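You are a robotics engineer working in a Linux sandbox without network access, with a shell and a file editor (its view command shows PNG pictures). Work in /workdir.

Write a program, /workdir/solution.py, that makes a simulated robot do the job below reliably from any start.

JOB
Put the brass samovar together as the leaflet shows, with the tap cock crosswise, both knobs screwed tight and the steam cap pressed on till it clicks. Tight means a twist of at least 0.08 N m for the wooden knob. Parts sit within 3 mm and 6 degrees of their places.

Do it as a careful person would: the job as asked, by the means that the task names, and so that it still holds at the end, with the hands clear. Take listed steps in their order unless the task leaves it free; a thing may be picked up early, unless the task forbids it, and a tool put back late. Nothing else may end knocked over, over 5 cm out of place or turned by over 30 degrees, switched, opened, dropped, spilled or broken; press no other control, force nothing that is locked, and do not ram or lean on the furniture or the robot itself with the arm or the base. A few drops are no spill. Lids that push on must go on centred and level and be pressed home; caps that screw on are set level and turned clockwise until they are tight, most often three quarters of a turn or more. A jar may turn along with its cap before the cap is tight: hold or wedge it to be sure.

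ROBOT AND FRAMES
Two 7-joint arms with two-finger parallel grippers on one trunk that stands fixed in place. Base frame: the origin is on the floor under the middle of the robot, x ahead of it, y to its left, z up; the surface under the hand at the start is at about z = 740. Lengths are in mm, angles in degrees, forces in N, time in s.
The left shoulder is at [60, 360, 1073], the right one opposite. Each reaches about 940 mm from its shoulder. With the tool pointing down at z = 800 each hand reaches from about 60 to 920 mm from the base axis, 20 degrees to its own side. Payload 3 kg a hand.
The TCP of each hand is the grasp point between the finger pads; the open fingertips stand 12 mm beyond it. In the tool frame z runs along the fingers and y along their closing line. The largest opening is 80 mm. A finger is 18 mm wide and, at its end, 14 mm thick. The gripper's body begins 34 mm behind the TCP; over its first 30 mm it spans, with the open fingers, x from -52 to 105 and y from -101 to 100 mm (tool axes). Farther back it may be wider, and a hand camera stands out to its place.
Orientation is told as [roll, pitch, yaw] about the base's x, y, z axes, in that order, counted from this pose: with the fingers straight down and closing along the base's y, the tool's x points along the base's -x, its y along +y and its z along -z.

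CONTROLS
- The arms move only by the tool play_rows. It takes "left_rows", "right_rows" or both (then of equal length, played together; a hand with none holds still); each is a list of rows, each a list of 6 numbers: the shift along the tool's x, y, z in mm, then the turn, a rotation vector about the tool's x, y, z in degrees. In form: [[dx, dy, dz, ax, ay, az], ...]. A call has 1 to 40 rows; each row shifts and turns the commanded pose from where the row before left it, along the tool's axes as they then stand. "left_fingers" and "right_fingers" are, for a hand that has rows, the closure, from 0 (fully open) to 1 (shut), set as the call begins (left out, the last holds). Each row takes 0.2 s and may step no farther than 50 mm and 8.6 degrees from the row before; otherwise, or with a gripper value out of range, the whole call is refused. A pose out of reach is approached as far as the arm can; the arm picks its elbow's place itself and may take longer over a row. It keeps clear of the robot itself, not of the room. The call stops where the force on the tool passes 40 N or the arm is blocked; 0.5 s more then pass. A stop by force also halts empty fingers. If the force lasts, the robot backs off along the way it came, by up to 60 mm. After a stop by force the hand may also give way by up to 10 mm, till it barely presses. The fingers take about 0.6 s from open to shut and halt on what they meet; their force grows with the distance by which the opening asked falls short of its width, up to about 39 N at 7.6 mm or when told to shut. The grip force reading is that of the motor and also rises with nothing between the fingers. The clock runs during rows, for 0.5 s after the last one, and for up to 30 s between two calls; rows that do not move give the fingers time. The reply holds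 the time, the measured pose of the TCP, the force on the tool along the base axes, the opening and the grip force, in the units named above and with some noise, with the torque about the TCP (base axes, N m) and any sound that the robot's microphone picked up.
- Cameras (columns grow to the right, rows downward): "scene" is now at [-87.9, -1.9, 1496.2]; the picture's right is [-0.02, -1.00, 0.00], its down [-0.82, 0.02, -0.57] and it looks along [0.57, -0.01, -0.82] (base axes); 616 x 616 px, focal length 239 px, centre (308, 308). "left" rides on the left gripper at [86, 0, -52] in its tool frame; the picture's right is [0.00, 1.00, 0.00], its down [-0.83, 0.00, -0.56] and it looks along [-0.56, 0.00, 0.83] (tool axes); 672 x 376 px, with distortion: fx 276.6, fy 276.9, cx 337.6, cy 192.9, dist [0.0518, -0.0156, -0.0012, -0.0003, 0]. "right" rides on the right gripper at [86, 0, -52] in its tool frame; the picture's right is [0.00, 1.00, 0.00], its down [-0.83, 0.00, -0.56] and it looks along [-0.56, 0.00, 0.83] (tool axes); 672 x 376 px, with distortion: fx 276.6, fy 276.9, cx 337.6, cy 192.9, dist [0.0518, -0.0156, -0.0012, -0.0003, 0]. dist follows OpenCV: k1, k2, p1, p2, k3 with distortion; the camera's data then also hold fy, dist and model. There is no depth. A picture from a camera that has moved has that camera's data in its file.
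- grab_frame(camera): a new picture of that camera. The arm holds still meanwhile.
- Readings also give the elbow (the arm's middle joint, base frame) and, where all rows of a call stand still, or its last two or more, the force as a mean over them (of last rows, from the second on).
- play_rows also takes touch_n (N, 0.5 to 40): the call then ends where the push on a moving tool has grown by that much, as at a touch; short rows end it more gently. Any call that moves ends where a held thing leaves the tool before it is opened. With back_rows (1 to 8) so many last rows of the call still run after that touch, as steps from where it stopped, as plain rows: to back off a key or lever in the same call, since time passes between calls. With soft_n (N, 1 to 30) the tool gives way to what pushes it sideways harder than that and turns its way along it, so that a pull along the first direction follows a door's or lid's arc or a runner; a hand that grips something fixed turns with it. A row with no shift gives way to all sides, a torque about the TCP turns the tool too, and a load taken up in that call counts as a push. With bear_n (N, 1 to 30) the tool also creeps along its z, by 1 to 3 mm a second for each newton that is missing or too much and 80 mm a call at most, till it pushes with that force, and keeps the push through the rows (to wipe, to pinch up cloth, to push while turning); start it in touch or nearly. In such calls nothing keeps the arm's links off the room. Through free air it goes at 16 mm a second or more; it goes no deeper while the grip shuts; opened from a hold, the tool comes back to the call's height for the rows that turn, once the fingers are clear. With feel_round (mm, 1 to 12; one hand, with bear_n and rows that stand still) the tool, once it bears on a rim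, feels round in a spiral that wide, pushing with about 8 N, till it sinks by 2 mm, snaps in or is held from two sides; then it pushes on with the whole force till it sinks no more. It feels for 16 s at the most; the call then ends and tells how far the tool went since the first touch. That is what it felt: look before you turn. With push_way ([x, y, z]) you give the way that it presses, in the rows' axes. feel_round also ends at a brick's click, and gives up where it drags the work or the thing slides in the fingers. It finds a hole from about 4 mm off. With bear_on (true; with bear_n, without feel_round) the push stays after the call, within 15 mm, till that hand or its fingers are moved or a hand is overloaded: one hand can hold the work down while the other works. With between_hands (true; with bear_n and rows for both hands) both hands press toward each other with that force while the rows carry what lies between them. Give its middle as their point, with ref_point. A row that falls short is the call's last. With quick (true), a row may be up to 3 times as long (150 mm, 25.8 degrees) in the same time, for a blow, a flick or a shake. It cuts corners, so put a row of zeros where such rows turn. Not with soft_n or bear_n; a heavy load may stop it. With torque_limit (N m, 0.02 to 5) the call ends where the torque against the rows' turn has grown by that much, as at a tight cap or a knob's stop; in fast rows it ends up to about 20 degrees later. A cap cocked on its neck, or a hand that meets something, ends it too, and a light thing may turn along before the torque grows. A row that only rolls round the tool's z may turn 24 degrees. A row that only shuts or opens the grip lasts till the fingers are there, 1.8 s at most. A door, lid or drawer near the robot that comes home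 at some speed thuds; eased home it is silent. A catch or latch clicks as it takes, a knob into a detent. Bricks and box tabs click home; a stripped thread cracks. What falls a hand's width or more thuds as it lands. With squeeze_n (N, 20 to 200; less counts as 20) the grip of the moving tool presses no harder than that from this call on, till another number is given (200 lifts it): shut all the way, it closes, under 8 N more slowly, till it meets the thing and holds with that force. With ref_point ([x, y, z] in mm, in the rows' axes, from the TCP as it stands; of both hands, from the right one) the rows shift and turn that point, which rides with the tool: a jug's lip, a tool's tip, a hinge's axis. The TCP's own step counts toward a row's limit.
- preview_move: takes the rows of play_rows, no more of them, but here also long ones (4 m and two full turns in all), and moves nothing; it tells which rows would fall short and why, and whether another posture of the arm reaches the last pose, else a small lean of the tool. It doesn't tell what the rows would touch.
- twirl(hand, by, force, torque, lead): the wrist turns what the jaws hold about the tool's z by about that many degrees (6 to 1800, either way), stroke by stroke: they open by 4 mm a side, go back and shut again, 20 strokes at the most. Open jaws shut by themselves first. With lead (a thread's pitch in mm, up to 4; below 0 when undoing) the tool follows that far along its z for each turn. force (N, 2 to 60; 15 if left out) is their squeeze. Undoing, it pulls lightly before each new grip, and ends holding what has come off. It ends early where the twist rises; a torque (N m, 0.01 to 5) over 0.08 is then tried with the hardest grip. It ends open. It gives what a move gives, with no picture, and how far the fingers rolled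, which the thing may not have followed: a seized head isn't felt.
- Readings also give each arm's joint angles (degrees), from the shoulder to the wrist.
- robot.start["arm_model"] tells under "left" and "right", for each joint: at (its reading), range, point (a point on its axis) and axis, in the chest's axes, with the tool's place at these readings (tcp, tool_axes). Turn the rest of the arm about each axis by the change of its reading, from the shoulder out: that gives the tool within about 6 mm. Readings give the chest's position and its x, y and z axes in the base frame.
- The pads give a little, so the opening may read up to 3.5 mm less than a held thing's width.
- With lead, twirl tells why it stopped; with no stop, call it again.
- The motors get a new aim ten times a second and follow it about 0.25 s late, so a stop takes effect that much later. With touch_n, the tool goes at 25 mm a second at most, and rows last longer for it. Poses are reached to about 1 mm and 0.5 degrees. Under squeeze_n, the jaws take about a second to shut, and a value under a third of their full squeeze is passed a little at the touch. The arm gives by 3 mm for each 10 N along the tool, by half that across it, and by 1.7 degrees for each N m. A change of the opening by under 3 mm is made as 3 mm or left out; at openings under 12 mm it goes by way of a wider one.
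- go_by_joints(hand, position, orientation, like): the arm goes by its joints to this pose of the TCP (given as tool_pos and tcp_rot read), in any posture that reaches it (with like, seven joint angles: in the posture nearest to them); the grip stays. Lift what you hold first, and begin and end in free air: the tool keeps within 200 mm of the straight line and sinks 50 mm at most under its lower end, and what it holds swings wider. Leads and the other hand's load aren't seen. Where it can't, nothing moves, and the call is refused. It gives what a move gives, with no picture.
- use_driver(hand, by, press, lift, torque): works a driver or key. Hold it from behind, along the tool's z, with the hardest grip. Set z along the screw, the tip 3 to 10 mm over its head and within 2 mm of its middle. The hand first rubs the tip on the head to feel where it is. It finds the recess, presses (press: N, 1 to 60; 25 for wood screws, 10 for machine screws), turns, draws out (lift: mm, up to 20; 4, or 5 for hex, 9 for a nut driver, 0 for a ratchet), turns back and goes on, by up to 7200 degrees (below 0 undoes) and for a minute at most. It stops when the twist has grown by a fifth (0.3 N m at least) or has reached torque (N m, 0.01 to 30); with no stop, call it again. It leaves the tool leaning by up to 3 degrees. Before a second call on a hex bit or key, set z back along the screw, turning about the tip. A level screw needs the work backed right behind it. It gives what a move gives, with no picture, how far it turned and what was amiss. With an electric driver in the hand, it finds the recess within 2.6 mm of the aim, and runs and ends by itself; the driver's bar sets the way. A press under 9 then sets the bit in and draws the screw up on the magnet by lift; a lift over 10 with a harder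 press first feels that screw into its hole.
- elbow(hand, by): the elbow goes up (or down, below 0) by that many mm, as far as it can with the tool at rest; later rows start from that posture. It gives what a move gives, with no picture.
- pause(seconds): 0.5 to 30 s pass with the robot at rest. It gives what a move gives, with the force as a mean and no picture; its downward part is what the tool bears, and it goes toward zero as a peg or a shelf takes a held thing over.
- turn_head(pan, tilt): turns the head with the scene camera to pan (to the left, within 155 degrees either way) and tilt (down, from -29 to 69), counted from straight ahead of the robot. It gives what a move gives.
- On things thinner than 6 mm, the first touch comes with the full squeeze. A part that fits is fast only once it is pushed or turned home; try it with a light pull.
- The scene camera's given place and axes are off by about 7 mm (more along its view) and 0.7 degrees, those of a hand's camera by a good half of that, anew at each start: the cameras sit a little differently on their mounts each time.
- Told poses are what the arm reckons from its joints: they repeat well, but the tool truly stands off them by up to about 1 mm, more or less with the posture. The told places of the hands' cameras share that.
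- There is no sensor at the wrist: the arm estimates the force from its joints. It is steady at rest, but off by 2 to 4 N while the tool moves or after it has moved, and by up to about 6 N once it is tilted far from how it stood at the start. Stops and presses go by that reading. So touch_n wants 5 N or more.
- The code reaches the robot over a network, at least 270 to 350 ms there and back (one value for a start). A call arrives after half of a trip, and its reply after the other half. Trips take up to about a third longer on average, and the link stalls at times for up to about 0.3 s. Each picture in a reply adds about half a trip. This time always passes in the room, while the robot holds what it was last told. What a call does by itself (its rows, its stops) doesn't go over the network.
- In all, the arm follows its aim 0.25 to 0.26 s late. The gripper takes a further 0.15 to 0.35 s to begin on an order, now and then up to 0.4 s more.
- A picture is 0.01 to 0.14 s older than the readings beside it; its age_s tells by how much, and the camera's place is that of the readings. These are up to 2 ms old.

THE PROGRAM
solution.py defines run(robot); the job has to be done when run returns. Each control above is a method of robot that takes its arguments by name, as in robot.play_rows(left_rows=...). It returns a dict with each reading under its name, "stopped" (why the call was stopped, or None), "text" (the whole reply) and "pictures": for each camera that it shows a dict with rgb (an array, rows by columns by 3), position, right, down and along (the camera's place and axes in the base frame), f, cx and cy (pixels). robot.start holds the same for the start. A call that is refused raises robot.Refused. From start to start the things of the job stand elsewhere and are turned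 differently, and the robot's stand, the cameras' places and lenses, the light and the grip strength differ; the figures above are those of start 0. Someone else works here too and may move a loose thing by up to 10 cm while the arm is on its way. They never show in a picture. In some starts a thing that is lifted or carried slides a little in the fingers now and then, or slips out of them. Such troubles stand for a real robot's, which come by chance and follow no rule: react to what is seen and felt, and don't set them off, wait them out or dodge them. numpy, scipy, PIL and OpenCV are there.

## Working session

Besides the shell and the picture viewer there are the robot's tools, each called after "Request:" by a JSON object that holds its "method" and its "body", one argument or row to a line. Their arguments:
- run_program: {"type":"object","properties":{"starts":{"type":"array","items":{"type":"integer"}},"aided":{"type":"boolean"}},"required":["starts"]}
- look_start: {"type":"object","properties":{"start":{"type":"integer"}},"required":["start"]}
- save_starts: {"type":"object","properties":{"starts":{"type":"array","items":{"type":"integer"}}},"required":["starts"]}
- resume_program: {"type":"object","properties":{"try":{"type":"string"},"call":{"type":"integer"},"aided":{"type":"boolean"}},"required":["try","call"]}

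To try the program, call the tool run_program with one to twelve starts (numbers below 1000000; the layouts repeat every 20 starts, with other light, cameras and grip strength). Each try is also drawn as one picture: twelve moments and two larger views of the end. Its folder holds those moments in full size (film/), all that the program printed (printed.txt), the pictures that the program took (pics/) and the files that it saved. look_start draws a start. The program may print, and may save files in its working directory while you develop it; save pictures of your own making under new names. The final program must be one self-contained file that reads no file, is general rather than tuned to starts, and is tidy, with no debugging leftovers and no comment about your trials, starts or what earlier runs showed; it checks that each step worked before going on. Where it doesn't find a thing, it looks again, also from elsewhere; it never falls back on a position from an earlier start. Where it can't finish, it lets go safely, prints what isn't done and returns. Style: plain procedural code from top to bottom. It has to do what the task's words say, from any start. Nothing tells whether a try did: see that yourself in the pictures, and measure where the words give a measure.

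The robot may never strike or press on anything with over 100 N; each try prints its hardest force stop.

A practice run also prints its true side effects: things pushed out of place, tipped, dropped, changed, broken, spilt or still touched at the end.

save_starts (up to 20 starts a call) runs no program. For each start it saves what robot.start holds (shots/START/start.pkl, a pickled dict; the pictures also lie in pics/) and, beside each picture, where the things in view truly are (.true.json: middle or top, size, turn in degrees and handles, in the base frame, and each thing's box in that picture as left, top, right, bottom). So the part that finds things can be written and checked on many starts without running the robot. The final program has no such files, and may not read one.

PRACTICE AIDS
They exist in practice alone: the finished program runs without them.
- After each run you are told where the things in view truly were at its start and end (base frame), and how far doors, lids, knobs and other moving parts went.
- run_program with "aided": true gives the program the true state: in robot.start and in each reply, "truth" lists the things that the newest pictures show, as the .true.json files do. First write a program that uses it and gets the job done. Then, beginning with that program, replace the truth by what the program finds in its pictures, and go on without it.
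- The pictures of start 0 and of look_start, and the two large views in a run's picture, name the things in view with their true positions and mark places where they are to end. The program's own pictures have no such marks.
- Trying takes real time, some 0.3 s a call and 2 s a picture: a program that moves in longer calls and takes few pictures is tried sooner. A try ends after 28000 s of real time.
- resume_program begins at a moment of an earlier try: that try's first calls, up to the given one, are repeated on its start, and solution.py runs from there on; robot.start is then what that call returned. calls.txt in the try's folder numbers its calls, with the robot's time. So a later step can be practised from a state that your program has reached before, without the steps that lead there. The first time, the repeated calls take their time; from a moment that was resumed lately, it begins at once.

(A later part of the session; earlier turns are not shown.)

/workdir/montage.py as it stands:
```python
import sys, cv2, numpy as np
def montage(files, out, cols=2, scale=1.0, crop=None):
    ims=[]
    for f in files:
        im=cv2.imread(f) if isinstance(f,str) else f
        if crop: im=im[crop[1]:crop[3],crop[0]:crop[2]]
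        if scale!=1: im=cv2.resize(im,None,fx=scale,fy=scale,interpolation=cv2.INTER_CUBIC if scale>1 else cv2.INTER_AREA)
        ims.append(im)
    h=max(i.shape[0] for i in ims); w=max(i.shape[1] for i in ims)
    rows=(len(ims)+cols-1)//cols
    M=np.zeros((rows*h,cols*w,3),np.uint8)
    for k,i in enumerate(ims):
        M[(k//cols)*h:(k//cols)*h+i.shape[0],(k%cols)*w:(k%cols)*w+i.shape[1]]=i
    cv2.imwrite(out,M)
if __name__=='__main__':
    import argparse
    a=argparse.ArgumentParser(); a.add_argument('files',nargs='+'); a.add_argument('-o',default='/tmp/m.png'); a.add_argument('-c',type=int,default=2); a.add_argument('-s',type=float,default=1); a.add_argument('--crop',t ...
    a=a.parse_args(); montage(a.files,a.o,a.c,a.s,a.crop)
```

```bash
cd /workdir && cat src/f_task.py; cat tail.py; cat dev.py
```

```text
# ---------------------------------------------------------------- taking and setting down

PROBES = [(0, 0), (0, 0)] + [(radius * np.cos(angle), radius * np.sin(angle))
                             for radius, count in ((1.2, 6), (2.4, 10))
                             for angle in np.linspace(0, 2 * np.pi, count, endpoint=False)]


def squeeze(hand, part, grip, width):
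    """Shut the fingers on a part and check by their opening that they have it."""
    play(hand, [STILL] * 2, 0)
    if not -5 < reading(hand, 'opening') - width < 4:
        play(hand, [STILL] * 2, opening_for(width))
        slide(hand, tool_of(hand) @ shift(z=-50), 10)
        raise Trouble(f'the {hand} hand did not get the {part}')
    HELD[hand] = (part, inverse(grip))


def check_hold(hand, width):
    if reading(hand, 'opening') < width - 6:
        raise Trouble(f'the {HELD[hand][0]} has slipped from the {hand} hand')


def pick(hand, part, grip, width):
    tool = POSE[part] @ grip
    travel(hand, raised(tool, 55), opening_for(width))
    if refine(standing(), {part: (1, 1, 1, 0, 0, 0)}, [snap(hand)], (3, 2))[1][part] < 0.15:
        raise Trouble(f'the {part} has been moved')
    if slide(hand, raised(tool, 4), 5, touch_n=8):
        raise Trouble(f'the {hand} hand met something at the {part}')
    settle(hand, tool)
    squeeze(hand, part, grip, width)
    snap(hand, False)
    if slide(hand, raised(tool, 35), 10):
        raise Trouble(f'the {part} did not come up with the {hand} hand')
    check_hold(hand, width)


def release(hand):
    """Open the fingers and draw them away upward."""
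    part, hold = HELD.pop(hand)
    tool = tool_of(hand)
    play(hand, [STILL] * 2, opening_for(reading(hand, 'opening')))
    slide(hand, raised(tool, 45), 15)
    return part, tool @ hold


def lower(hand, tool, touch=6):
    """Let the hand sink till it touches; gives how far above the pose that was."""
    slide(hand, raised(tool, -6), 2, touch_n=touch)
    return tool_of(hand)[2, 3] - tool[2, 3]


def set_down(hand, place):
    """Put what a hand holds on the table; it may hang lower in the fingers than it was taken."""
    part, hold = HELD[hand]
    tool = place @ inverse(hold)
    travel(hand, raised(tool, 50))
    if not slide(hand, raised(tool, 6), 4, touch_n=7):
        lower(hand, tool)
    release(hand)
    update(part, place)


def move_aside(part):
    """Carry a part to a free place where it is easy to take."""
    def choose(hands):
        rest = LYING[kind(part)] if lies(part, POSE[part]) else np.eye(4)
        for hand in hands:
            choice = plan(part, grips(part, POSE[part], False), spare_places(part, hand, rest), [hand])
            if choice:
                return choice
        raise Trouble(f'the {part} cannot be taken where it is')

    hand = choose(sorted(HANDS, key=lambda hand: abs(length((POSE[part][:3, 3] - shoulder(hand))[:2]) - 500)))[0]
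    locate(hand, part)
    _, grip, width, place = choose([hand])
    pick(hand, part, grip, width)
    set_down(hand, place)


def hand_over(giver, part, grip):
    """Pass a knob or the cap to the other hand, which takes it along its axis."""
    taker, width = OTHER[giver], GRIPS[kind(part)][1]
    pose, take = meeting(giver, part, grip)
    travel(giver, pose @ grip)
    check_hold(giver, 12)
    pose, views = tool_of(giver) @ inverse(grip), []
    back = pose @ take @ shift(z=-75)
    side = min((back @ turn(z=roll) for roll in (80, -80)), key=lambda tool: abs(posture(taker, tool)[3] + 20))
    travel(taker, back @ shift(z=-45), 45)
    for tool in (side, back):
        if slide(taker, tool):
            raise Trouble(f'the {taker} hand was stopped at the handover')
        views.append(snap(taker))
        views[-1]['fingers'] += [(shape, tool_of(giver)) for shape in finger_pieces(reading(giver, 'opening'))]
    poses, shares = refine({part: pose}, {part: (3, 3, 3, 3, 3, 3)}, views, (10, 6, 4, 2.5, 2))
    if shares[part] < 0.3:
        raise Trouble(f'the {part} does not sit as it should in the {giver} hand')
    tool = poses[part] @ take
    slide(taker, tool @ shift(z=-30), 15, width=opening_for(width))
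    if slide(taker, tool, 4, touch_n=8):
        raise Trouble(f'the {taker} hand met something at the handover')
    settle(taker, tool)
    squeeze(taker, part, take, width)
    del HELD[giver]
    play(giver, [STILL] * 2, 36)
    slide(giver, tool_of(giver) @ shift(z=-70), 15)
    snap(taker, False)
    slide(taker, tool_of(taker) @ shift(z=-50), 15)
    park(giver)
    check_hold(taker, width)


# ---------------------------------------------------------------- fitting

def hover(hand, tool, entry):
    """Bring what a hand holds to just above the mouth of its seat."""
    travel(hand, raised(tool, entry + 35))
    snap(hand, False)
    if slide(hand, raised(tool, entry + 5), 4, touch_n=7):
        raise Trouble(f'the {HELD[hand][0]} met something above its place')
    settle(hand, raised(tool, entry + 5))


def insert(hand, tool, home, touch=6):
    """Lower a part till it touches less than home above its seat, feeling round where it meets a rim."""
    height = tool_of(hand)[2, 3] - tool[2, 3]
    for x, y in PROBES:
        aim = shift(x, y) @ tool
        settle(hand, raised(aim, height))
        height = lower(hand, aim, touch)
        if height < home:
            return
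        height += 3
        slide(hand, raised(aim, height), 5)
    raise Trouble(f'the {HELD[hand][0]} does not go into its place')


def insert_cock(hand, tool):
    """The boiler tips under a push too light to feel, so this goes by sight."""
    settle(hand, raised(tool, 14))
    view = snap(hand)
    poses, shares = refine(standing(), {'boiler': (1, 1, 4, 0, 0, 0)}, [view], (10, 5, 2.5, 2), 'socket')
    slide(hand, raised(tool, 1.2), 2)


def screw_tight(hand, part):
    """Twirl a knob down; between turns the hand goes back onto the stud's axis."""
    axis = tool_of(hand)
    for _ in range(10):
        reply = call('twirl', hand=hand, by=360, force=15, torque=0.13, lead=0.8)
        if reply['fingers rolled'] < 350:
            return
        tool = shift(*axis[:2, 3], tool_of(hand)[2, 3]) @ turn(z=bearing(-tool_of(hand)[:3, 0])) @ DOWN
        settle(hand, tool)
    raise Trouble(f'the {part} does not get tight')


def press_on(hand):
    """Press the cap till it clicks, then take the push off again."""
    for force in (12, 20, 29):
        if 'snap' not in LINK['heard']:
            play(hand, [STILL] * 8, bear_n=force)
    for _ in range(3):
        push = reading(hand, 'wrist_force')[2]
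        if push > 4:
            slide(hand, raised(tool_of(hand), 0.3 * (push - 2)), 3)
    if 'snap' not in LINK['heard']:
        raise Trouble('the cap did not click')


def take_for_fitting(part):
    """Get a part into a hand that can fit it: gives the hand and the part's goal."""
    support, offset = SEATS[part][:2]

    def choose(seat, hands):
        goals = [(0, None)] if lies(part, POSE[part]) else spins(part, seat)
        return plan(part, grips(part, POSE[part], True), goals, hands, support)

    for _ in range(4):
        seat = POSE[support] @ shift(*offset)
        choice = choose(seat, HANDS)
        if not choice:
            move_aside(part)
            continue
        hand = choice[0]
        if not lies(part, POSE[part]):
            seat = find_seat(hand, part)
        locate(hand, part)
        choice = choose(seat, [hand])
        if not choice:
            continue
        _, grip, width, goal = choice
        pick(hand, part, grip, width)
        if goal is None:
            hand_over(hand, part, grip)
            hand, grip = OTHER[hand], inverse(HELD[OTHER[hand]][1])
            width = opening_for(reading(hand, 'opening'))
            goal = min((goal for _, goal in spins(part, find_seat(hand, part))),
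                       key=lambda goal: strain(hand, goal @ grip, width, obstacles(), obstacles(support)))
        return hand, goal
    raise Trouble(f'there is no way to take the {part}')


def fit(part):
    hand, goal = take_for_fitting(part)
    tool = goal @ inverse(HELD[hand][1])
    hover(hand, tool, SEATS[part][2])
    LINK['heard'] = ''
    if part == 'cock':
        insert_cock(hand, tool)
    elif kind(part) == 'knob':
        insert(hand, tool, 8)
        screw_tight(hand, part)
    elif part == 'cap':
        insert(hand, tool, 7, 8)
        press_on(hand)
    else:
        insert(hand, tool, {'lid': 3.2, 'teapot lid': 3.8, 'boiler': 4.5}.get(part, 7))
    release(hand)
    POSE[part] = goal
    FITTED.append(part)
    inspect(hand, part)


def prepare_site():
    """Stand the foot where both arms reach it, with room all round."""
    ROOM['site'], crowding = choose_site()
    for part in crowding:
        move_aside(part)
    if length((ROOM['site'] - POSE['foot'])[:2, 3]) < 5:
        return
    for hands in (HANDS, None):
        choice = plan('foot', grips('foot', POSE['foot'], True), spins('foot', ROOM['site']), hands or [hand])
        if not choice:
            raise Trouble('the foot cannot be taken where it is')
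        hand, grip, width, place = choice
        if hands:
            locate(hand, 'foot')
    pick(hand, 'foot', grip, width)
    set_down(hand, place)


def let_go():
    """Get both hands free and clear, setting down what they hold."""
    for hand in HANDS:
        if hand in HELD and reading(hand, 'opening') < 5:
            del HELD[hand]
        if tool_of(hand)[2, 3] < 1060:
            slide(hand, raised(tool_of(hand), 50), 10)
    for hand, (part, hold) in list(HELD.items()):
        park(OTHER[hand])
        rest = LYING[kind(part)] if abs(hold[2, 2]) < 0.5 else np.eye(4)
        cylinders, width = obstacles(), opening_for(reading(hand, 'opening'))
        cost, place = min(spare_places(part, hand, rest), key=lambda option: option[0] + strain(
            hand, option[1] @ inverse(hold), width, cylinders, cylinders))
        set_down(hand, place)
    for hand in HANDS:
        park(hand)


def run(robot):
    LINK.update(robot=robot, readings=robot.start, heard='')
    ROOM['clutter'] = np.zeros((0, 4))
    take_stock(True)
    troubles = 0
    while len(FITTED) < len(SEATS) and troubles < 4:
        part = list(SEATS)[len(FITTED)]
        try:
            if 'boiler' not in FITTED:
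                prepare_site()
            fit(part)
        except Trouble as trouble:
            print(trouble)
            troubles += 1
            let_go()
            take_stock(False)
    let_go()
# ---- debug tail
import pickle, traceback, time
np.set_printoptions(precision=1, suppress=True, linewidth=220)
DBG = {'n': 0, 'shots': [], 'stack': [], 'truth': {}}
LOG = open('log.txt', 'w')
def log(*a):
    print(f"{LINK['readings'].get('clock', 0):6.0f} #{DBG['n']}", ' ' * len(DBG['stack']), *a, file=LOG, flush=True)
def short(v):
    if isinstance(v, np.ndarray) and v.shape == (4, 4): return f'<{v[0,3]:.1f} {v[1,3]:.1f} {v[2,3]:.1f} y{bearing(v[:3,0]):.1f} l{lean_of(v):.1f}>'
    if isinstance(v, np.ndarray): return str(v) if v.size < 8 else f'arr{v.shape}'
    if isinstance(v, (float, np.floating)): return f'{v:.2f}'
    if isinstance(v, dict): return 'view' if 'picture' in v else '{' + ' '.join(f'{k}:{short(x)}' for k, x in v.items()) + '}' if len(v) < 3 else '{..}'
    if isinstance(v, (list, tuple)): return '(' + ' '.join(short(x) for x in v) + ')' if len(v) < 6 else f'[{len(v)}]'
    return str(v)
def traced(name):
    f = globals()[name]
    def g(*a, **k):
        log('>' + name, *[short(x) for x in a]); DBG['stack'].append(name + ':' + ','.join(x for x in a if isinstance(x, str)))
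        try: r = f(*a, **k)
        except Trouble as e: log('!TROUBLE', e); raise
        finally: DBG['stack'].pop()
        if r is not None: log('<' + name, short(r))
        return r
    globals()[name] = g
for _n in DEBUG_NAMES if 'DEBUG_NAMES' in globals() else 'take_stock calibrate locate find_seat inspect pick release lower set_down move_aside hand_over hover insert insert_cock screw_tight press_on fit choose_site let_go fit_on_table turn_lid meeting'.split():
    if _n in globals(): traced(_n)
_refine = refine
def refine(poses, freedom, views, *a, **k):
    out, shares = _refine(poses, freedom, views, *a, **k)
    log('refine', len(views), a[1:] or '', *[f'{p} {shares[p]:.2f} {short(out[p])} d{(out[p] - poses[p])[:3, 3]}' for p in freedom if len(freedom) < 3],
        *[np.r_[MOUNT[h][:3, 3], rotation_of(MOUNT[h])] for h in k.get('tune', ())])
    return out, shares
_search = search
def search(part, *a):
    r = _search(part, *a); log('search', part, short(r)); return r
_call = call
def call(control, **k):
    r = _call(control, **k); DBG['n'] += 1
    for t in r.get('truth') or []: DBG['truth'][t['name'] + (str(round(t['centre'][2] / 100)) + str(round(t['centre'][1] / 30)) if 'knob' in t['name'] else '')] = t
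    if control != 'grab_frame':
        h = k.get('hand') or ('left' if 'left_rows' in k else 'right')
        odd = {x: v for x, v in r.items() if not x.startswith(('left_', 'right_', 'chest', 'head')) and "allow a turn" not in x and x not in ("clock", "text", "truth", "pictures") and v is not None}
        log('  .', control[:5], h[0], len(k.get(h + '_rows', [])), {x: v for x, v in k.items() if not x.endswith('rows') and x != 'hand'} or '', short(tool_of(h)), 'F', np.array(r[h + '_wrist_force']),
            'o', r[h + '_opening'], 'j7', r[h + '_joint angles'][6], round(posture(h, tool_of(h))[3]), odd or '', r['text'] if control == 'twirl' and r.get('fingers rolled', 0) < 350 else '')
    else: DBG['last'] = r.get('truth')
    return r
_snap = snap
def snap(hand, *a):
    v = _snap(hand, *a)
    DBG['shots'].append(dict(n=DBG['n'] + 1, h=hand, pic={k: x for k, x in v['picture'].items() if k != 'rgb'}, tool=v['tool'], width=reading(hand, 'opening'), tag='/'.join(DBG['stack']),
                             truth=DBG['last'], POSE=dict(POSE), HELD=dict(HELD), FITTED=list(FITTED), MOUNT=dict(MOUNT), other=tool_of(OTHER[hand]), other_width=reading(OTHER[hand], 'opening')))
    log('snap', len(DBG['shots']) - 1, hand)
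    return v
_run = run
def run(robot):
    t = time.time()
    try: _run(robot)
    except Exception: print(traceback.format_exc()[-700:]); log(traceback.format_exc())
    pickle.dump(DBG['shots'], open('meta.pkl', 'wb')); pickle.dump((ROOM, POSE), open('room.pkl', 'wb'))
    print('END', len(FITTED), LINK['readings']['clock'], f'real {time.time() - t:.0f}')
import pickle,time,sys,glob
from core import *
from montage import montage
np.set_printoptions(precision=2,suppress=True,linewidth=200)
NAMES={'samovar foot':'foot','fire grate':'grate','samovar boiler':'boiler','tap cock':'cock','samovar lid':'lid','samovar crown':'crown','small teapot':'teapot','small teapot lid':'teapot lid','wooden knob':'knob','steam cap':'cap'}
def true_pose(t):
    k=NAMES[t['name']]; c=np.array(t['centre']); yaw=t['yaw']; z=t['foot_top_z'][0]
    if k in LYING and t['tilt']>45:
        return shift(*c)@turn(z=yaw)@turn(y=t['tilt'])@shift(z=-t['size'][2]/2)
    off,d={'boiler':(-40.3,-90),'lid':(0,-90),'cock':(0,90),'teapot':(0,270)}.get(k,(0,0))
    T=shift(c[0],c[1],c[2]-t['size'][2]/2)@turn(z=yaw+d)@shift(x=off)
    return T@shift(y=3.7) if k=='teapot' else T
def truths(lists):
    out={}
    for l in lists:
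        for t in l or []:
            if t['name'] in NAMES:
                k=NAMES[t['name']]; T=true_pose(t)
                if k=='knob':
                    k='knob 1' if 'knob 1' not in out or length(out['knob 1'][:3,3]-T[:3,3])<8 else 'knob 2'
                out[k]=T
    return out
def old_tool(s): return s['tool'] if 'tool' in s else np.vstack([np.c_[s['pose'][1],s['pose'][0]],[0,0,0,1]])
def load(f):
    sh=pickle.load(open(f,'rb')); vs=[]
    for s in sh:
        w=s.get('width', s['r'][s['h']+'_opening'] if 'r' in s else 80)
        v=make_view(s['h'],s['pic'],old_tool(s),w); v['tag']=s['tag']; v['truth']=s.get('truth'); vs.append(v)
    return vs
def draw(view,poses,parts=None,scale=2,crop=None,reach=3,label=None,txt='',fingers=False):
    im=cv2.resize(np.ascontiguousarray(view['picture']['rgb'][:,:,::-1]),None,fx=scale,fy=scale,interpolation=cv2.INTER_CUBIC)
    allp=[]
    for p in parts or poses:
        st=outline(view,p,poses,label)
        for c,P,uv,n in st:
            allp.append(uv)
            for q in (uv+.5)*scale-.5: cv2.circle(im,tuple(int(round(v)) for v in q),1 if scale>1.5 else 0,(0,255,0),-1)
        if reach:
            P,uv,n=find_edges(view,st,reach)
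            for q in (uv+.5)*scale-.5: cv2.circle(im,tuple(int(round(v)) for v in q),1 if scale>3 else 0,(255,0,255),-1)
    if fingers:
        m=cv2.resize(cover(view,view['fingers']),None,fx=scale,fy=scale); cs,_=cv2.findContours((m>.5).astype(np.uint8),0,1); cv2.drawContours(im,cs,-1,(0,255,255),1)
    if crop:
        c=(np.vstack(allp).min(0)+np.vstack(allp).max(0))/2*scale if allp else np.array([336,188.])*scale
        im=cv2.getRectSubPix(im,(crop,crop),tuple(np.round(c)+.5))
    im=cv2.rotate(im,cv2.ROTATE_180); cv2.putText(im,txt,(3,14),0,0.45,(0,255,255),1)
    return im
def yaw_of(k,T): return bearing(T[:3,2]) if k in LYING and lean_of(T)>45 else bearing(T[:3,0])
def diff(k,T,G):
    m=[0,0,{'knob':17,'cap':11}.get(k,0)]
    d=apply(T,m)-apply(G,m); y=wrap(yaw_of(k,T)-yaw_of(k,G))
    if k=='cock': y=wrap(2*y)/2
    if k in('foot','grate','crown','teapot lid'): y=0
    return np.r_[d,y]
import os
def metas(run):
    M=pickle.load(open(f'runs/{run}/meta.pkl','rb')); fs=sorted((f for f in glob.glob(f'runs/{run}/pics/*.png') if not os.path.basename(f).startswith('000')),key=lambda f:int(os.path.basename(f).split('_')[0]))
    for m,f in zip(M,fs[-len(M):]): m['file']=f
    return M
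def view_of(run,m,load=True):
    pic=dict(m['pic']); pic['rgb']=cv2.imread(m['file'])[:,:,::-1]
    v=make_view(m['h'],pic,m['tool'],m['width'])
    for d,k in ((POSE,'POSE'),(HELD,'HELD'),(MOUNT,'MOUNT')): d.clear(); d.update(m[k])
    FITTED[:]=m['FITTED']
    if load and m['h'] in HELD: p,hold=HELD[m['h']]; v['fingers']+=pieces_of({p:m['tool']@hold})
    v['truth']=m['truth']; v['tag']=m['tag']
    return v
```

```bash
cd /workdir && ls runs; ls runs/015_start24; grep -n "TROUBLE\|>fit\|left the tool" runs/015_start24/log.txt | cut -c1-260; cat runs/015_start24/printed.txt
```

```text
002_start1
003_start1
004_start4
005_start4
006_start24
007_start24
008_start24
009_start24
010_start24
011_start24
012_start100
012_start101
012_start102
012_start103
012_start104
012_start105
012_start106
012_start107
012_start108
012_start109
012_start110
012_start111
013_start100
013_start105
013_start107
013_start24
014_start24
015_start100
015_start105
015_start107
015_start24
calls.txt
film
film.png
log.txt
meta.pkl
pics
printed.txt
room.pkl
solution.py
27:    30 #19   >fit_on_table boiler <738.1 287.2 740.0 y-176.0 l0.0> {} [6]
32:    30 #19   >fit_on_table lid <679.4 -320.0 740.0 y0.0 l0.0> {boiler:<738.1 289.1 740.0 y-175.7 l0.0>} [6]
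36:    30 #19   >fit_on_table foot <553.9 36.0 740.0 y0.0 l0.0> {boiler:<738.1 289.1 740.0 y-175.7 l0.0> lid:<678.4 -321.3 740.0 y0.0 l0.0>} [6]
40:    30 #19   >fit_on_table teapot <490.3 -457.2 740.0 y120.0 l0.0> {..} [6]
45:    30 #19   >fit_on_table block <478.3 349.7 740.0 y0.0 l0.0> {..} [6]
49:    30 #19   >fit_on_table crown <633.8 -167.9 740.0 y0.0 l0.0> {..} [6]
53:    30 #19   >fit_on_table grate <492.0 242.0 740.0 y0.0 l0.0> {..} [6]
57:    30 #19   >fit_on_table teapot lid <715.2 -495.6 740.0 y0.0 l0.0> {..} [6]
61:    30 #19   >fit_on_table cock <513.5 152.0 740.0 y0.0 l0.0> {..} [6]
65:    30 #19   >fit_on_table knob 1 <713.6 -5.5 751.2 y20.0 l88.0> {..} [6]
70:    30 #19   >fit_on_table knob 2 <661.3 -56.0 751.2 y180.0 l88.0> {..} [6]
75:    30 #19   >fit_on_table cap <468.8 141.2 748.0 y180.0 l90.0> {..} [6]
104:    92 #37    >fit_on_table crown <634.2 -168.6 740.0 y0.0 l0.0> {..} (view view)
107:    92 #37    >fit_on_table crown <633.9 -169.7 740.0 y0.0 l0.0> {..} (view view)
136:   128 #53    >fit_on_table knob 1 <713.0 -5.1 751.2 y20.3 l88.0> {..} (view view)
140:   128 #53    >fit_on_table knob 1 <714.8 -4.3 751.2 y20.0 l88.0> {..} (view view)
170:   164 #69    >fit_on_table knob 2 <660.4 -55.6 751.2 y-179.9 l88.0> {..} (view view)
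174:   164 #69    >fit_on_table knob 2 <662.5 -54.8 751.2 y180.0 l88.0> {..} (view view)
189:   180 #78      . play_ r 11  <566.3 -230.9 803.9 y179.8 l9.9> F [-0.2 -0.8 -0.3] o 0.0 j7 4.1 13 {'stopped': 'stopped in row 10 (right hand): the held thing left the tool; the commanded pose is now the measured one', 'stopped in row 10 (right hand)': 'the
190:   180 #78    !TROUBLE the right hand was stopped on its way (stopped in row 10 (right hand): the held thing left the tool; the commanded pose is now the measured one)
191:   180 #78   !TROUBLE the right hand was stopped on its way (stopped in row 10 (right hand): the held thing left the tool; the commanded pose is now the measured one)
215:   215 #98   >fit_on_table boiler <741.9 291.0 740.0 y-176.0 l0.0> {} [6]
220:   215 #98   >fit_on_table lid <679.7 -320.0 740.0 y0.0 l0.0> {boiler:<740.4 289.3 740.0 y-175.8 l0.0>} [6]
224:   215 #98   >fit_on_table foot <554.6 36.0 740.0 y0.0 l0.0> {boiler:<740.4 289.3 740.0 y-175.8 l0.0> lid:<680.3 -321.2 740.0 y0.0 l0.0>} [6]
228:   215 #98   >fit_on_table teapot <490.3 -457.2 740.0 y120.0 l0.0> {..} [6]
233:   215 #98   >fit_on_table block <480.0 349.7 740.0 y0.0 l0.0> {..} [6]
237:   215 #98   >fit_on_table crown <481.9 -279.8 740.0 y0.0 l0.0> {..} [6]
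241:   215 #98   >fit_on_table grate <494.0 242.0 740.0 y0.0 l0.0> {..} [6]
245:   215 #98   >fit_on_table teapot lid <717.4 -495.6 740.0 y0.0 l0.0> {..} [6]
249:   215 #98   >fit_on_table cock <516.0 151.8 740.0 y0.0 l0.0> {..} [6]
253:   215 #98   >fit_on_table knob 1 <445.7 -145.3 751.2 y140.0 l88.0> {..} [6]
258:   215 #98   >fit_on_table knob 2 <470.2 142.5 751.2 y-0.0 l88.0> {..} [6]
282:   254 #116   >fit_on_table boiler <737.9 287.6 740.0 y-176.0 l0.0> {} [6]
287:   254 #116   >fit_on_table lid <679.7 -320.0 740.0 y0.0 l0.0> {boiler:<740.2 289.4 740.0 y-175.6 l0.0>} [6]
291:   254 #116   >fit_on_table foot <554.6 36.0 740.0 y0.0 l0.0> {boiler:<740.2 289.4 740.0 y-175.6 l0.0> lid:<680.4 -320.9 740.0 y0.0 l0.0>} [6]
295:   254 #116   >fit_on_table teapot <492.0 -456.6 740.0 y120.0 l0.0> {..} [6]
300:   254 #116   >fit_on_table block <480.0 348.6 740.0 y0.0 l0.0> {..} [6]
304:   254 #116   >fit_on_table crown <482.0 -279.8 740.0 y0.0 l0.0> {..} [6]
308:   254 #116   >fit_on_table grate <494.0 242.0 740.0 y0.0 l0.0> {..} [6]
312:   254 #116   >fit_on_table teapot lid <717.4 -495.6 740.0 y0.0 l0.0> {..} [6]
316:   254 #116   >fit_on_table cock <514.8 152.0 740.0 y0.0 l0.0> {..} [6]
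320:   254 #116   >fit_on_table knob 1 <447.0 -145.3 751.2 y140.0 l88.0> {..} [6]
325:   254 #116   >fit_on_table knob 2 <470.3 138.5 751.2 y-20.0 l88.0> {..} [6]
349:   293 #134   >fit_on_table boiler <737.9 291.4 740.0 y0.0 l0.0> {} [6]
354:   293 #134   >fit_on_table lid <679.7 -320.0 740.0 y0.0 l0.0> {boiler:<740.4 289.6 740.0 y-175.6 l0.0>} [6]
358:   293 #134   >fit_on_table foot <554.6 36.0 740.0 y0.0 l0.0> {boiler:<740.4 289.6 740.0 y-175.6 l0.0> lid:<680.3 -321.2 740.0 y0.0 l0.0>} [6]
362:   293 #134   >fit_on_table teapot <490.8 -457.2 740.0 y120.0 l0.0> {..} [6]
367:   293 #134   >fit_on_table block <480.0 349.7 740.0 y0.0 l0.0> {..} [6]
371:   293 #134   >fit_on_table crown <482.0 -279.8 740.0 y0.0 l0.0> {..} [6]
375:   293 #134   >fit_on_table grate <494.0 242.0 740.0 y0.0 l0.0> {..} [6]
379:   293 #134   >fit_on_table teapot lid <717.4 -495.6 740.0 y0.0 l0.0> {..} [6]
383:   293 #134   >fit_on_table cock <514.8 152.0 740.0 y0.0 l0.0> {..} [6]
387:   293 #134   >fit_on_table knob 1 <445.7 -145.3 751.2 y140.0 l88.0> {..} [6]
392:   293 #134   >fit_on_table knob 2 <449.8 141.2 751.2 y180.0 l88.0> {..} [6]
405:   320 #138   >fit_on_table foot <555.5 35.8 740.0 y0.0 l0.0> {..} (view view)
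408:   320 #138   >fit_on_table foot <557.4 36.0 740.0 y0.0 l0.0> {..} (view view)
430:   343 #150  >fit grate
444:   362 #158    >fit_on_table grate <494.8 242.7 740.0 y0.0 l0.0> {..} (view view)
447:   362 #158    >fit_on_table grate <494.0 242.0 740.0 y0.0 l0.0> {..} (view view)
481:   401 #176  >fit boiler
495:   422 #184    >fit_on_table boiler <740.4 289.6 740.0 y-175.6 l0.0> {..} (view view)
499:   422 #184    >fit_on_table boiler <732.2 238.1 740.0 y160.0 l0.0> {..} (view view)
534:   460 #204  >fit cock
550:   486 #213    >fit_on_table cock <515.2 152.2 740.0 y-0.8 l0.0> {..} (view view)
553:   486 #213    >fit_on_table cock <514.8 153.2 740.0 y0.0 l0.0> {..} (view view)
586:   526 #233  >fit lid
601:   545 #241    >fit_on_table lid <680.3 -321.2 740.0 y0.0 l0.0> {..} (view view)
604:   545 #241    >fit_on_table lid <680.0 -320.0 740.0 y0.0 l0.0> {..} (view view)
638:   588 #258  >fit knob 1
646:   606 #263    >fit_on_table knob 1 <444.2 -147.7 751.2 y149.3 l88.0> {..} (view view)
650:   606 #263    >fit_on_table knob 1 <447.0 -144.0 751.2 y140.0 l88.0> {..} (view view)
751:   883 #316  >fit knob 2
759:   900 #321    >fit_on_table knob 2 <452.5 142.0 751.2 y178.0 l88.0> {..} (view view)
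763:   900 #321    >fit_on_table knob 2 <441.7 124.0 751.2 y-140.0 l88.0> {..} (view view)
767:   900 #321    !TROUBLE the knob 2 is not where it was
768:   900 #321   !TROUBLE the knob 2 is not where it was
793:   937 #342   >fit_on_table teapot <490.3 -457.2 740.0 y120.0 l0.0> {..} [6]
798:   937 #342   >fit_on_table block <480.0 349.7 740.0 y0.0 l0.0> {..} [6]
802:   937 #342   >fit_on_table crown <481.9 -279.8 740.0 y0.0 l0.0> {..} [6]
806:   937 #342   >fit_on_table teapot lid <715.6 -495.6 740.0 y0.0 l0.0> {..} [6]
810:   937 #342   >fit_on_table knob 2 <470.2 142.5 751.2 y-0.0 l88.0> {..} [6]
834:   970 #360   >fit_on_table teapot <492.6 -456.6 740.0 y120.0 l0.0> {..} [6]
839:   970 #360   >fit_on_table block <480.0 348.6 740.0 y0.0 l0.0> {..} [6]
843:   970 #360   >fit_on_table crown <482.0 -279.8 740.0 y0.0 l0.0> {..} [6]
847:   970 #360   >fit_on_table teapot lid <715.6 -495.6 740.0 y0.0 l0.0> {..} [6]
851:   970 #360   >fit_on_table knob 2 <470.3 140.0 751.2 y-20.0 l88.0> {..} [6]
875:  1005 #378   >fit_on_table teapot <491.4 -455.5 740.0 y120.0 l0.0> {..} [6]
880:  1005 #378   >fit_on_table block <480.0 349.7 740.0 y0.0 l0.0> {..} [6]
884:  1005 #378   >fit_on_table crown <482.0 -279.8 740.0 y0.0 l0.0> {..} [6]
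888:  1005 #378   >fit_on_table teapot lid <717.4 -495.6 740.0 y0.0 l0.0> {..} [6]
892:  1005 #378   >fit_on_table knob 2 <449.8 141.5 751.2 y180.0 l88.0> {..} [6]
897:  1005 #378  >fit knob 2
904:  1024 #382    >fit_on_table knob 2 <452.1 141.8 751.2 y-179.7 l88.0> {..} (view view)
908:  1024 #382    >fit_on_table knob 2 <465.8 164.9 751.2 y80.0 l88.0> {..} (view view)
912:  1024 #382    !TROUBLE the knob 2 is not where it was
913:  1024 #382   !TROUBLE the knob 2 is not where it was
938:  1061 #403   >fit_on_table teapot <490.3 -457.2 740.0 y120.0 l0.0> {..} [6]
943:  1061 #403   >fit_on_table block <480.0 349.7 740.0 y0.0 l0.0> {..} [6]
947:  1061 #403   >fit_on_table crown <481.9 -279.8 740.0 y0.0 l0.0> {..} [6]
951:  1061 #403   >fit_on_table teapot lid <717.4 -495.6 740.0 y0.0 l0.0> {..} [6]
955:  1061 #403   >fit_on_table knob 2 <470.2 142.5 751.2 y-0.0 l88.0> {..} [6]
979:  1094 #421   >fit_on_table teapot <492.6 -456.6 740.0 y120.0 l0.0> {..} [6]
984:  1094 #421   >fit_on_table block <480.0 348.6 740.0 y0.0 l0.0> {..} [6]
988:  1094 #421   >fit_on_table crown <482.0 -279.8 740.0 y0.0 l0.0> {..} [6]
992:  1094 #421   >fit_on_table teapot lid <715.6 -495.6 740.0 y0.0 l0.0> {..} [6]
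996:  1094 #421   >fit_on_table knob 2 <470.2 144.0 751.2 y-0.0 l88.0> {..} [6]
1020:  1126 #439   >fit_on_table teapot <491.4 -455.5 740.0 y120.0 l0.0> {..} [6]
1025:  1126 #439   >fit_on_table block <480.0 349.7 740.0 y0.0 l0.0> {..} [6]
1029:  1126 #439   >fit_on_table crown <482.0 -279.8 740.0 y0.0 l0.0> {..} [6]
1033:  1126 #439   >fit_on_table teapot lid <717.4 -495.6 740.0 y0.0 l0.0> {..} [6]
1037:  1126 #439   >fit_on_table knob 2 <449.8 141.2 751.2 y180.0 l88.0> {..} [6]
1042:  1126 #439  >fit knob 2
1049:  1143 #443    >fit_on_table knob 2 <452.1 142.2 751.2 y177.0 l88.0> {..} (view view)
1053:  1143 #443    >fit_on_table knob 2 <458.0 116.3 751.2 y-100.0 l88.0> {..} (view view)
1057:  1143 #443    !TROUBLE the knob 2 is not where it was
1058:  1143 #443   !TROUBLE the knob 2 is not where it was
1083:  1181 #464   >fit_on_table teapot <492.6 -457.2 740.0 y120.0 l0.0> {..} [6]
1088:  1181 #464   >fit_on_table block <480.0 349.7 740.0 y0.0 l0.0> {..} [6]
1092:  1181 #464   >fit_on_table crown <481.9 -279.8 740.0 y0.0 l0.0> {..} [6]
1096:  1181 #464   >fit_on_table teapot lid <717.4 -495.6 740.0 y0.0 l0.0> {..} [6]
1100:  1181 #464   >fit_on_table knob 2 <470.3 138.8 751.2 y-20.0 l88.0> {..} [6]
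1124:  1214 #482   >fit_on_table teapot <492.0 -456.6 740.0 y120.0 l0.0> {..} [6]
1129:  1214 #482   >fit_on_table block <480.0 348.6 740.0 y0.0 l0.0> {..} [6]
1133:  1214 #482   >fit_on_table crown <482.0 -279.8 740.0 y0.0 l0.0> {..} [6]
1137:  1214 #482   >fit_on_table teapot lid <717.4 -495.6 740.0 y0.0 l0.0> {..} [6]
1141:  1214 #482   >fit_on_table knob 2 <470.2 142.5 751.2 y-0.0 l88.0> {..} [6]
1166:  1250 #501   >fit_on_table teapot <493.1 -455.5 740.0 y120.0 l0.0> {..} [6]
1171:  1250 #501   >fit_on_table block <480.0 349.7 740.0 y0.0 l0.0> {..} [6]
1175:  1250 #501   >fit_on_table crown <482.0 -279.8 740.0 y0.0 l0.0> {..} [6]
1179:  1250 #501   >fit_on_table teapot lid <717.4 -495.6 740.0 y0.0 l0.0> {..} [6]
1183:  1250 #501   >fit_on_table knob 2 <471.5 142.5 751.2 y-0.0 l88.0> {..} [6]
the right hand was stopped on its way (stopped in row 10 (right hand): the held thing left the tool; the commanded pose is now the measured one)
the knob 2 is not where it was
the knob 2 is not where it was
the knob 2 is not where it was
END 5 1250.0 real 1336
```

```bash
cd /workdir && grep -n "TROUBLE\|>fit \|left the tool" runs/015_start107/log.txt | cut -c1-260; grep -n "TROUBLE\|>fit \|left the tool" runs/015_start105/log.txt | cut -c1-260
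```

```text
155:   138 #60      . play_ r 11  <486.8 46.8 803.0 y-167.7 l0.3> F [0.9 1.  1.6] o 0.0 j7 24.5 31 {'stopped': 'stopped in row 4 (right hand): the held thing left the tool; the commanded pose is now the measured one', 'stopped in row 4 (right hand)': 'the held
156:   138 #60    !TROUBLE the right hand was stopped on its way (stopped in row 4 (right hand): the held thing left the tool; the commanded pose is now the measured one)
157:   138 #60   !TROUBLE the right hand was stopped on its way (stopped in row 4 (right hand): the held thing left the tool; the commanded pose is now the measured one)
291:   255 #109     . play_ l 5  <622.1 103.8 825.4 y179.8 l0.3> F [-2.3  1.3  0.3] o 46.5 j7 11.5 24 {'stopped': 'stopped in row 5 (left hand): the held thing left the tool; the commanded pose is now the measured one', 'stopped in row 5 (left hand)': 'the hel
292:   255 #109   !TROUBLE the foot did not come up with the left hand
411:   350 #150  >fit grate
466:   424 #180  >fit boiler
514:   490 #207  >fit cock
567:   558 #237  >fit lid
622:   628 #265  >fit knob 1
731:   907 #319  >fit knob 2
888:  1078 #417    !TROUBLE the knob 2 does not go into its place
889:  1078 #417   !TROUBLE the knob 2 does not go into its place
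949:  1125 #442  >fit knob 2
965:  1143 #447    !TROUBLE the knob 2 is not where it was
966:  1143 #447   !TROUBLE the knob 2 is not where it was
133:   130 #51  >fit grate
183:   182 #76  >fit boiler
233:   239 #101  >fit cock
286:   306 #131  >fit lid
344:   372 #162  >fit knob 1
459:   675 #222  >fit knob 2
575:   975 #283  >fit cap
661:  1084 #338  >fit crown
719:  1169 #372  >fit teapot
736:  1194 #384    !TROUBLE the left hand does not get to its goal
737:  1194 #384   !TROUBLE the left hand does not get to its goal
779:  1245 #410  >fit teapot
829:  1308 #435  >fit teapot lid
965:  1450 #519    !TROUBLE the teapot lid does not go into its place
966:  1450 #519   !TROUBLE the teapot lid does not go into its place
1006:  1497 #543  >fit teapot lid
1143:  1636 #628    !TROUBLE the teapot lid does not go into its place
1144:  1636 #628   !TROUBLE the teapot lid does not go into its place
1184:  1683 #652  >fit teapot lid
1315:  1815 #731    !TROUBLE the teapot lid does not go into its place
1316:  1815 #731   !TROUBLE the teapot lid does not go into its place
```

```bash
cd /workdir && sed -n 158,192p runs/015_start24/log.txt | cut -c1-250; echo; sed -n 138,158p runs/015_start107/log.txt | cut -c1-250; sed -n 280,293p runs/015_start107/log.txt | cut -c1-250
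```

```text
   152 #63    <lower 0.00
   152 #63    >release right
   153 #64       . play_ r 2 {'right_fingers': 0.595} <458.5 -159.6 753.4 y-29.8 l0.4> F [ 1.4 -1.   0.4] o 32.4 j7 -107.1 -123  
   155 #65       . play_ r 4  <458.6 -158.6 797.9 y-29.8 l0.3> F [ 0.7 -2.2 -0.7] o 32.4 j7 -110.8 -123  
   155 #65    <release (knob 1 <443.6 -151.0 751.2 y150.2 l87.8>)
   155 #65  >move_aside knob 2
   155 #65   >locate right knob 2
   157 #66      . play_ r 8 {'right_fingers': 0.0} <678.3 -55.8 831.1 y-63.9 l0.1> F [-0.3 -1.3  0.3] o 80.0 j7 -83.9 -90  
   157 #67    snap 22 right
   164 #68      . play_ r 24 {'right_fingers': 0.0} <677.3 -56.3 830.2 y116.1 l0.2> F [ 0.9 -2.   0.5] o 80.0 j7 77.3 90  
   164 #69    snap 23 right
   164 #69    search knob 2 (0.78 <662.5 -54.8 751.2 y180.0 l88.0>)
   164 #69    >fit_on_table knob 2 <660.4 -55.6 751.2 y-179.9 l88.0> {..} (view view)
   164 #69     refine 2  knob 2 0.79 <662.9 -54.8 751.1 y179.3 l88.0> d[ 2.5  0.9 -0. ]
   164 #69     refine 2  knob 2 0.26 <697.5 -57.4 749.7 y-0.1 l88.0> d[ 2.8 -1.9 -1.5]
   164 #69    <fit_on_table (<662.9 -54.8 751.1 y179.3 l88.0> 0.79)
   164 #69    >fit_on_table knob 2 <662.5 -54.8 751.2 y180.0 l88.0> {..} (view view)
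   164 #69     refine 2  knob 2 0.79 <662.9 -54.8 751.1 y179.3 l88.0> d[ 0.4 -0.  -0. ]
   164 #69     refine 2  knob 2 0.26 <696.8 -54.6 749.1 y-3.4 l88.0> d[ 0.1  0.1 -2. ]
   164 #69    <fit_on_table (<662.9 -54.8 751.1 y179.3 l88.0> 0.79)
   164 #69   >pick right knob 2 <-4.0 0.0 17.2 y180.0 l82.0> 20
   168 #70      . play_ r 11 {'right_fingers': 0.5875} <680.1 -55.6 809.5 y179.3 l9.8> F [-0.9 -1.7  0.4] o 32.6 j7 18.9 25  
   168 #71    snap 24 right
   168 #71    refine 1  knob 2 0.87 <663.1 -55.0 750.8 y179.3 l88.0> d[ 0.2 -0.3 -0.4]
   171 #72      . play_ r 12 {'touch_n': 8} <680.4 -54.7 758.6 y179.3 l9.8> F [ 0.8 -0.8 -0.1] o 32.6 j7 18.7 25  
   173 #73      . play_ r 2  <680.2 -55.0 754.3 y179.4 l10.2> F [ 1.1 -0.4  0.4] o 32.6 j7 18.2 25  
   174 #74      . play_ r 2  <680.2 -55.0 754.4 y179.4 l10.2> F [ 1.1 -0.2  0.3] o 32.6 j7 18.2 25  
   176 #75      . play_ r 2 {'right_fingers': 1.0} <680.2 -55.0 754.3 y179.4 l10.2> F [ 1.2 -0.4  0.2] o 19.4 j7 18.2 25  
   176 #76    snap 25 right
   178 #77      . play_ r 5  <680.3 -55.1 789.8 y179.3 l10.2> F [ 0.5 -0.5 -0.6] o 19.4 j7 18.9 25  
   178 #77   >set_down right <541.0 -240.0 751.2 y180.0 l88.0>
   180 #78      . play_ r 11  <566.3 -230.9 803.9 y179.8 l9.9> F [-0.2 -0.8 -0.3] o 0.0 j7 4.1 13 {'stopped': 'stopped in row 10 (right hand): the held thing left the tool; the commanded pose is now the measured one', 'stopped in row 10 (right hand)'
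   180 #78    !TROUBLE the right hand was stopped on its way (stopped in row 10 (right hand): the held thing left the tool; the commanded pose is now the measured one)
   180 #78   !TROUBLE the right hand was stopped on its way (stopped in row 10 (right hand): the held thing left the tool; the commanded pose is now the measured one)
   180 #78  >let_go

   124 #52     refine 2  knob 2 0.78 <538.6 -30.6 751.0 y-72.0 l88.0> d[ 1.4  1.2 -0.1]
   124 #52     refine 2  knob 2 0.27 <525.6 1.2 751.1 y107.9 l88.0> d[-1.9  0.1 -0.1]
   124 #52    <fit_on_table (<538.6 -30.6 751.0 y-72.0 l88.0> 0.78)
   124 #52    >fit_on_table knob 2 <535.3 -31.7 751.2 y-80.0 l88.0> {..} (view view)
   124 #52     refine 2  knob 2 0.75 <538.5 -30.7 751.0 y-72.5 l88.0> d[ 3.2  1.  -0.1]
   124 #52     refine 2  knob 2 0.27 <530.3 2.0 751.0 y97.6 l88.0> d[ 1.  -0.1 -0.2]
   124 #52    <fit_on_table (<538.5 -30.7 751.0 y-72.5 l88.0> 0.75)
   124 #52   >pick right knob 2 <-2.7 0.0 17.2 y90.0 l88.0> 34
   128 #53      . play_ r 11 {'right_fingers': 0.4125} <533.4 -13.9 808.5 y-162.2 l0.2> F [-1.4 -1.2  2.7] o 46.9 j7 11.1 18  
   128 #54    snap 20 right
   128 #54    refine 1  knob 2 0.69 <538.6 -30.2 750.8 y-72.0 l88.0> d[-0.   0.4 -0.4]
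   131 #55      . play_ r 12 {'touch_n': 8} <533.5 -14.0 757.0 y-162.3 l0.2> F [0.2 0.6 0. ] o 46.9 j7 10.1 18  
   133 #56      . play_ r 2  <533.5 -13.7 752.9 y-161.8 l0.2> F [ 0.5 -0.1  1.8] o 46.9 j7 9.7 18  
   134 #57      . play_ r 2 {'right_fingers': 1.0} <533.4 -13.7 752.9 y-161.8 l0.2> F [ 0.6 -0.2  1.8] o 34.8 j7 9.7 18  
   134 #58    snap 21 right
   137 #59      . play_ r 5  <533.3 -14.0 788.6 y-161.8 l0.2> F [1.3 1.3 0.7] o 34.8 j7 10.5 18  
   137 #59   >set_down right <360.0 141.0 751.2 y-90.0 l88.0>
   138 #60      . play_ r 11  <486.8 46.8 803.0 y-167.7 l0.3> F [0.9 1.  1.6] o 0.0 j7 24.5 31 {'stopped': 'stopped in row 4 (right hand): the held thing left the tool; the commanded pose is now the measured one', 'stopped in row 4 (right hand)': 'th
   138 #60    !TROUBLE the right hand was stopped on its way (stopped in row 4 (right hand): the held thing left the tool; the commanded pose is now the measured one)
   138 #60   !TROUBLE the right hand was stopped on its way (stopped in row 4 (right hand): the held thing left the tool; the commanded pose is now the measured one)
   138 #60  >let_go
   243 #102   >fit_on_table foot <623.3 104.7 740.0 y0.0 l0.0> {..} (view view)
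   243 #102    refine 2  foot 0.75 <621.9 103.9 739.1 y0.0 l0.0> d[-1.4 -0.8 -0.9]
   243 #102   <fit_on_table (<621.9 103.9 739.1 y0.0 l0.0> 0.75)
   243 #102  >pick left foot <0.0 0.0 50.0 y180.0 l0.0> 72
   246 #103     . play_ l 11 {'left_fingers': 0.0} <620.8 104.2 845.7 y-179.8 l0.1> F [-2.9  1.1  0.5] o 80.0 j7 12.4 25  
   246 #104   snap 36 left
   246 #104   refine 1  foot 0.77 <621.8 104.0 739.4 y0.0 l0.0> d[-0.1  0.1 -0.6]
   250 #105     . play_ l 12 {'touch_n': 8} <621.2 103.8 794.0 y-179.8 l0.2> F [0.2 1.2 0.8] o 80.0 j7 10.8 25  
   251 #106     . play_ l 2  <622.3 103.8 790.3 y-179.8 l0.1> F [0.8 0.8 0.9] o 80.0 j7 10.6 25  
   253 #107     . play_ l 2 {'left_fingers': 1.0} <622.1 104.2 790.1 y179.7 l0.2> F [ 0.1 -1.3  1.3] o 70.9 j7 10.2 24  
   253 #108   snap 37 left
   255 #109     . play_ l 5  <622.1 103.8 825.4 y179.8 l0.3> F [-2.3  1.3  0.3] o 46.5 j7 11.5 24 {'stopped': 'stopped in row 5 (left hand): the held thing left the tool; the commanded pose is now the measured one', 'stopped in row 5 (left hand)': 't
   255 #109   !TROUBLE the foot did not come up with the left hand
   255 #109  >let_go
```

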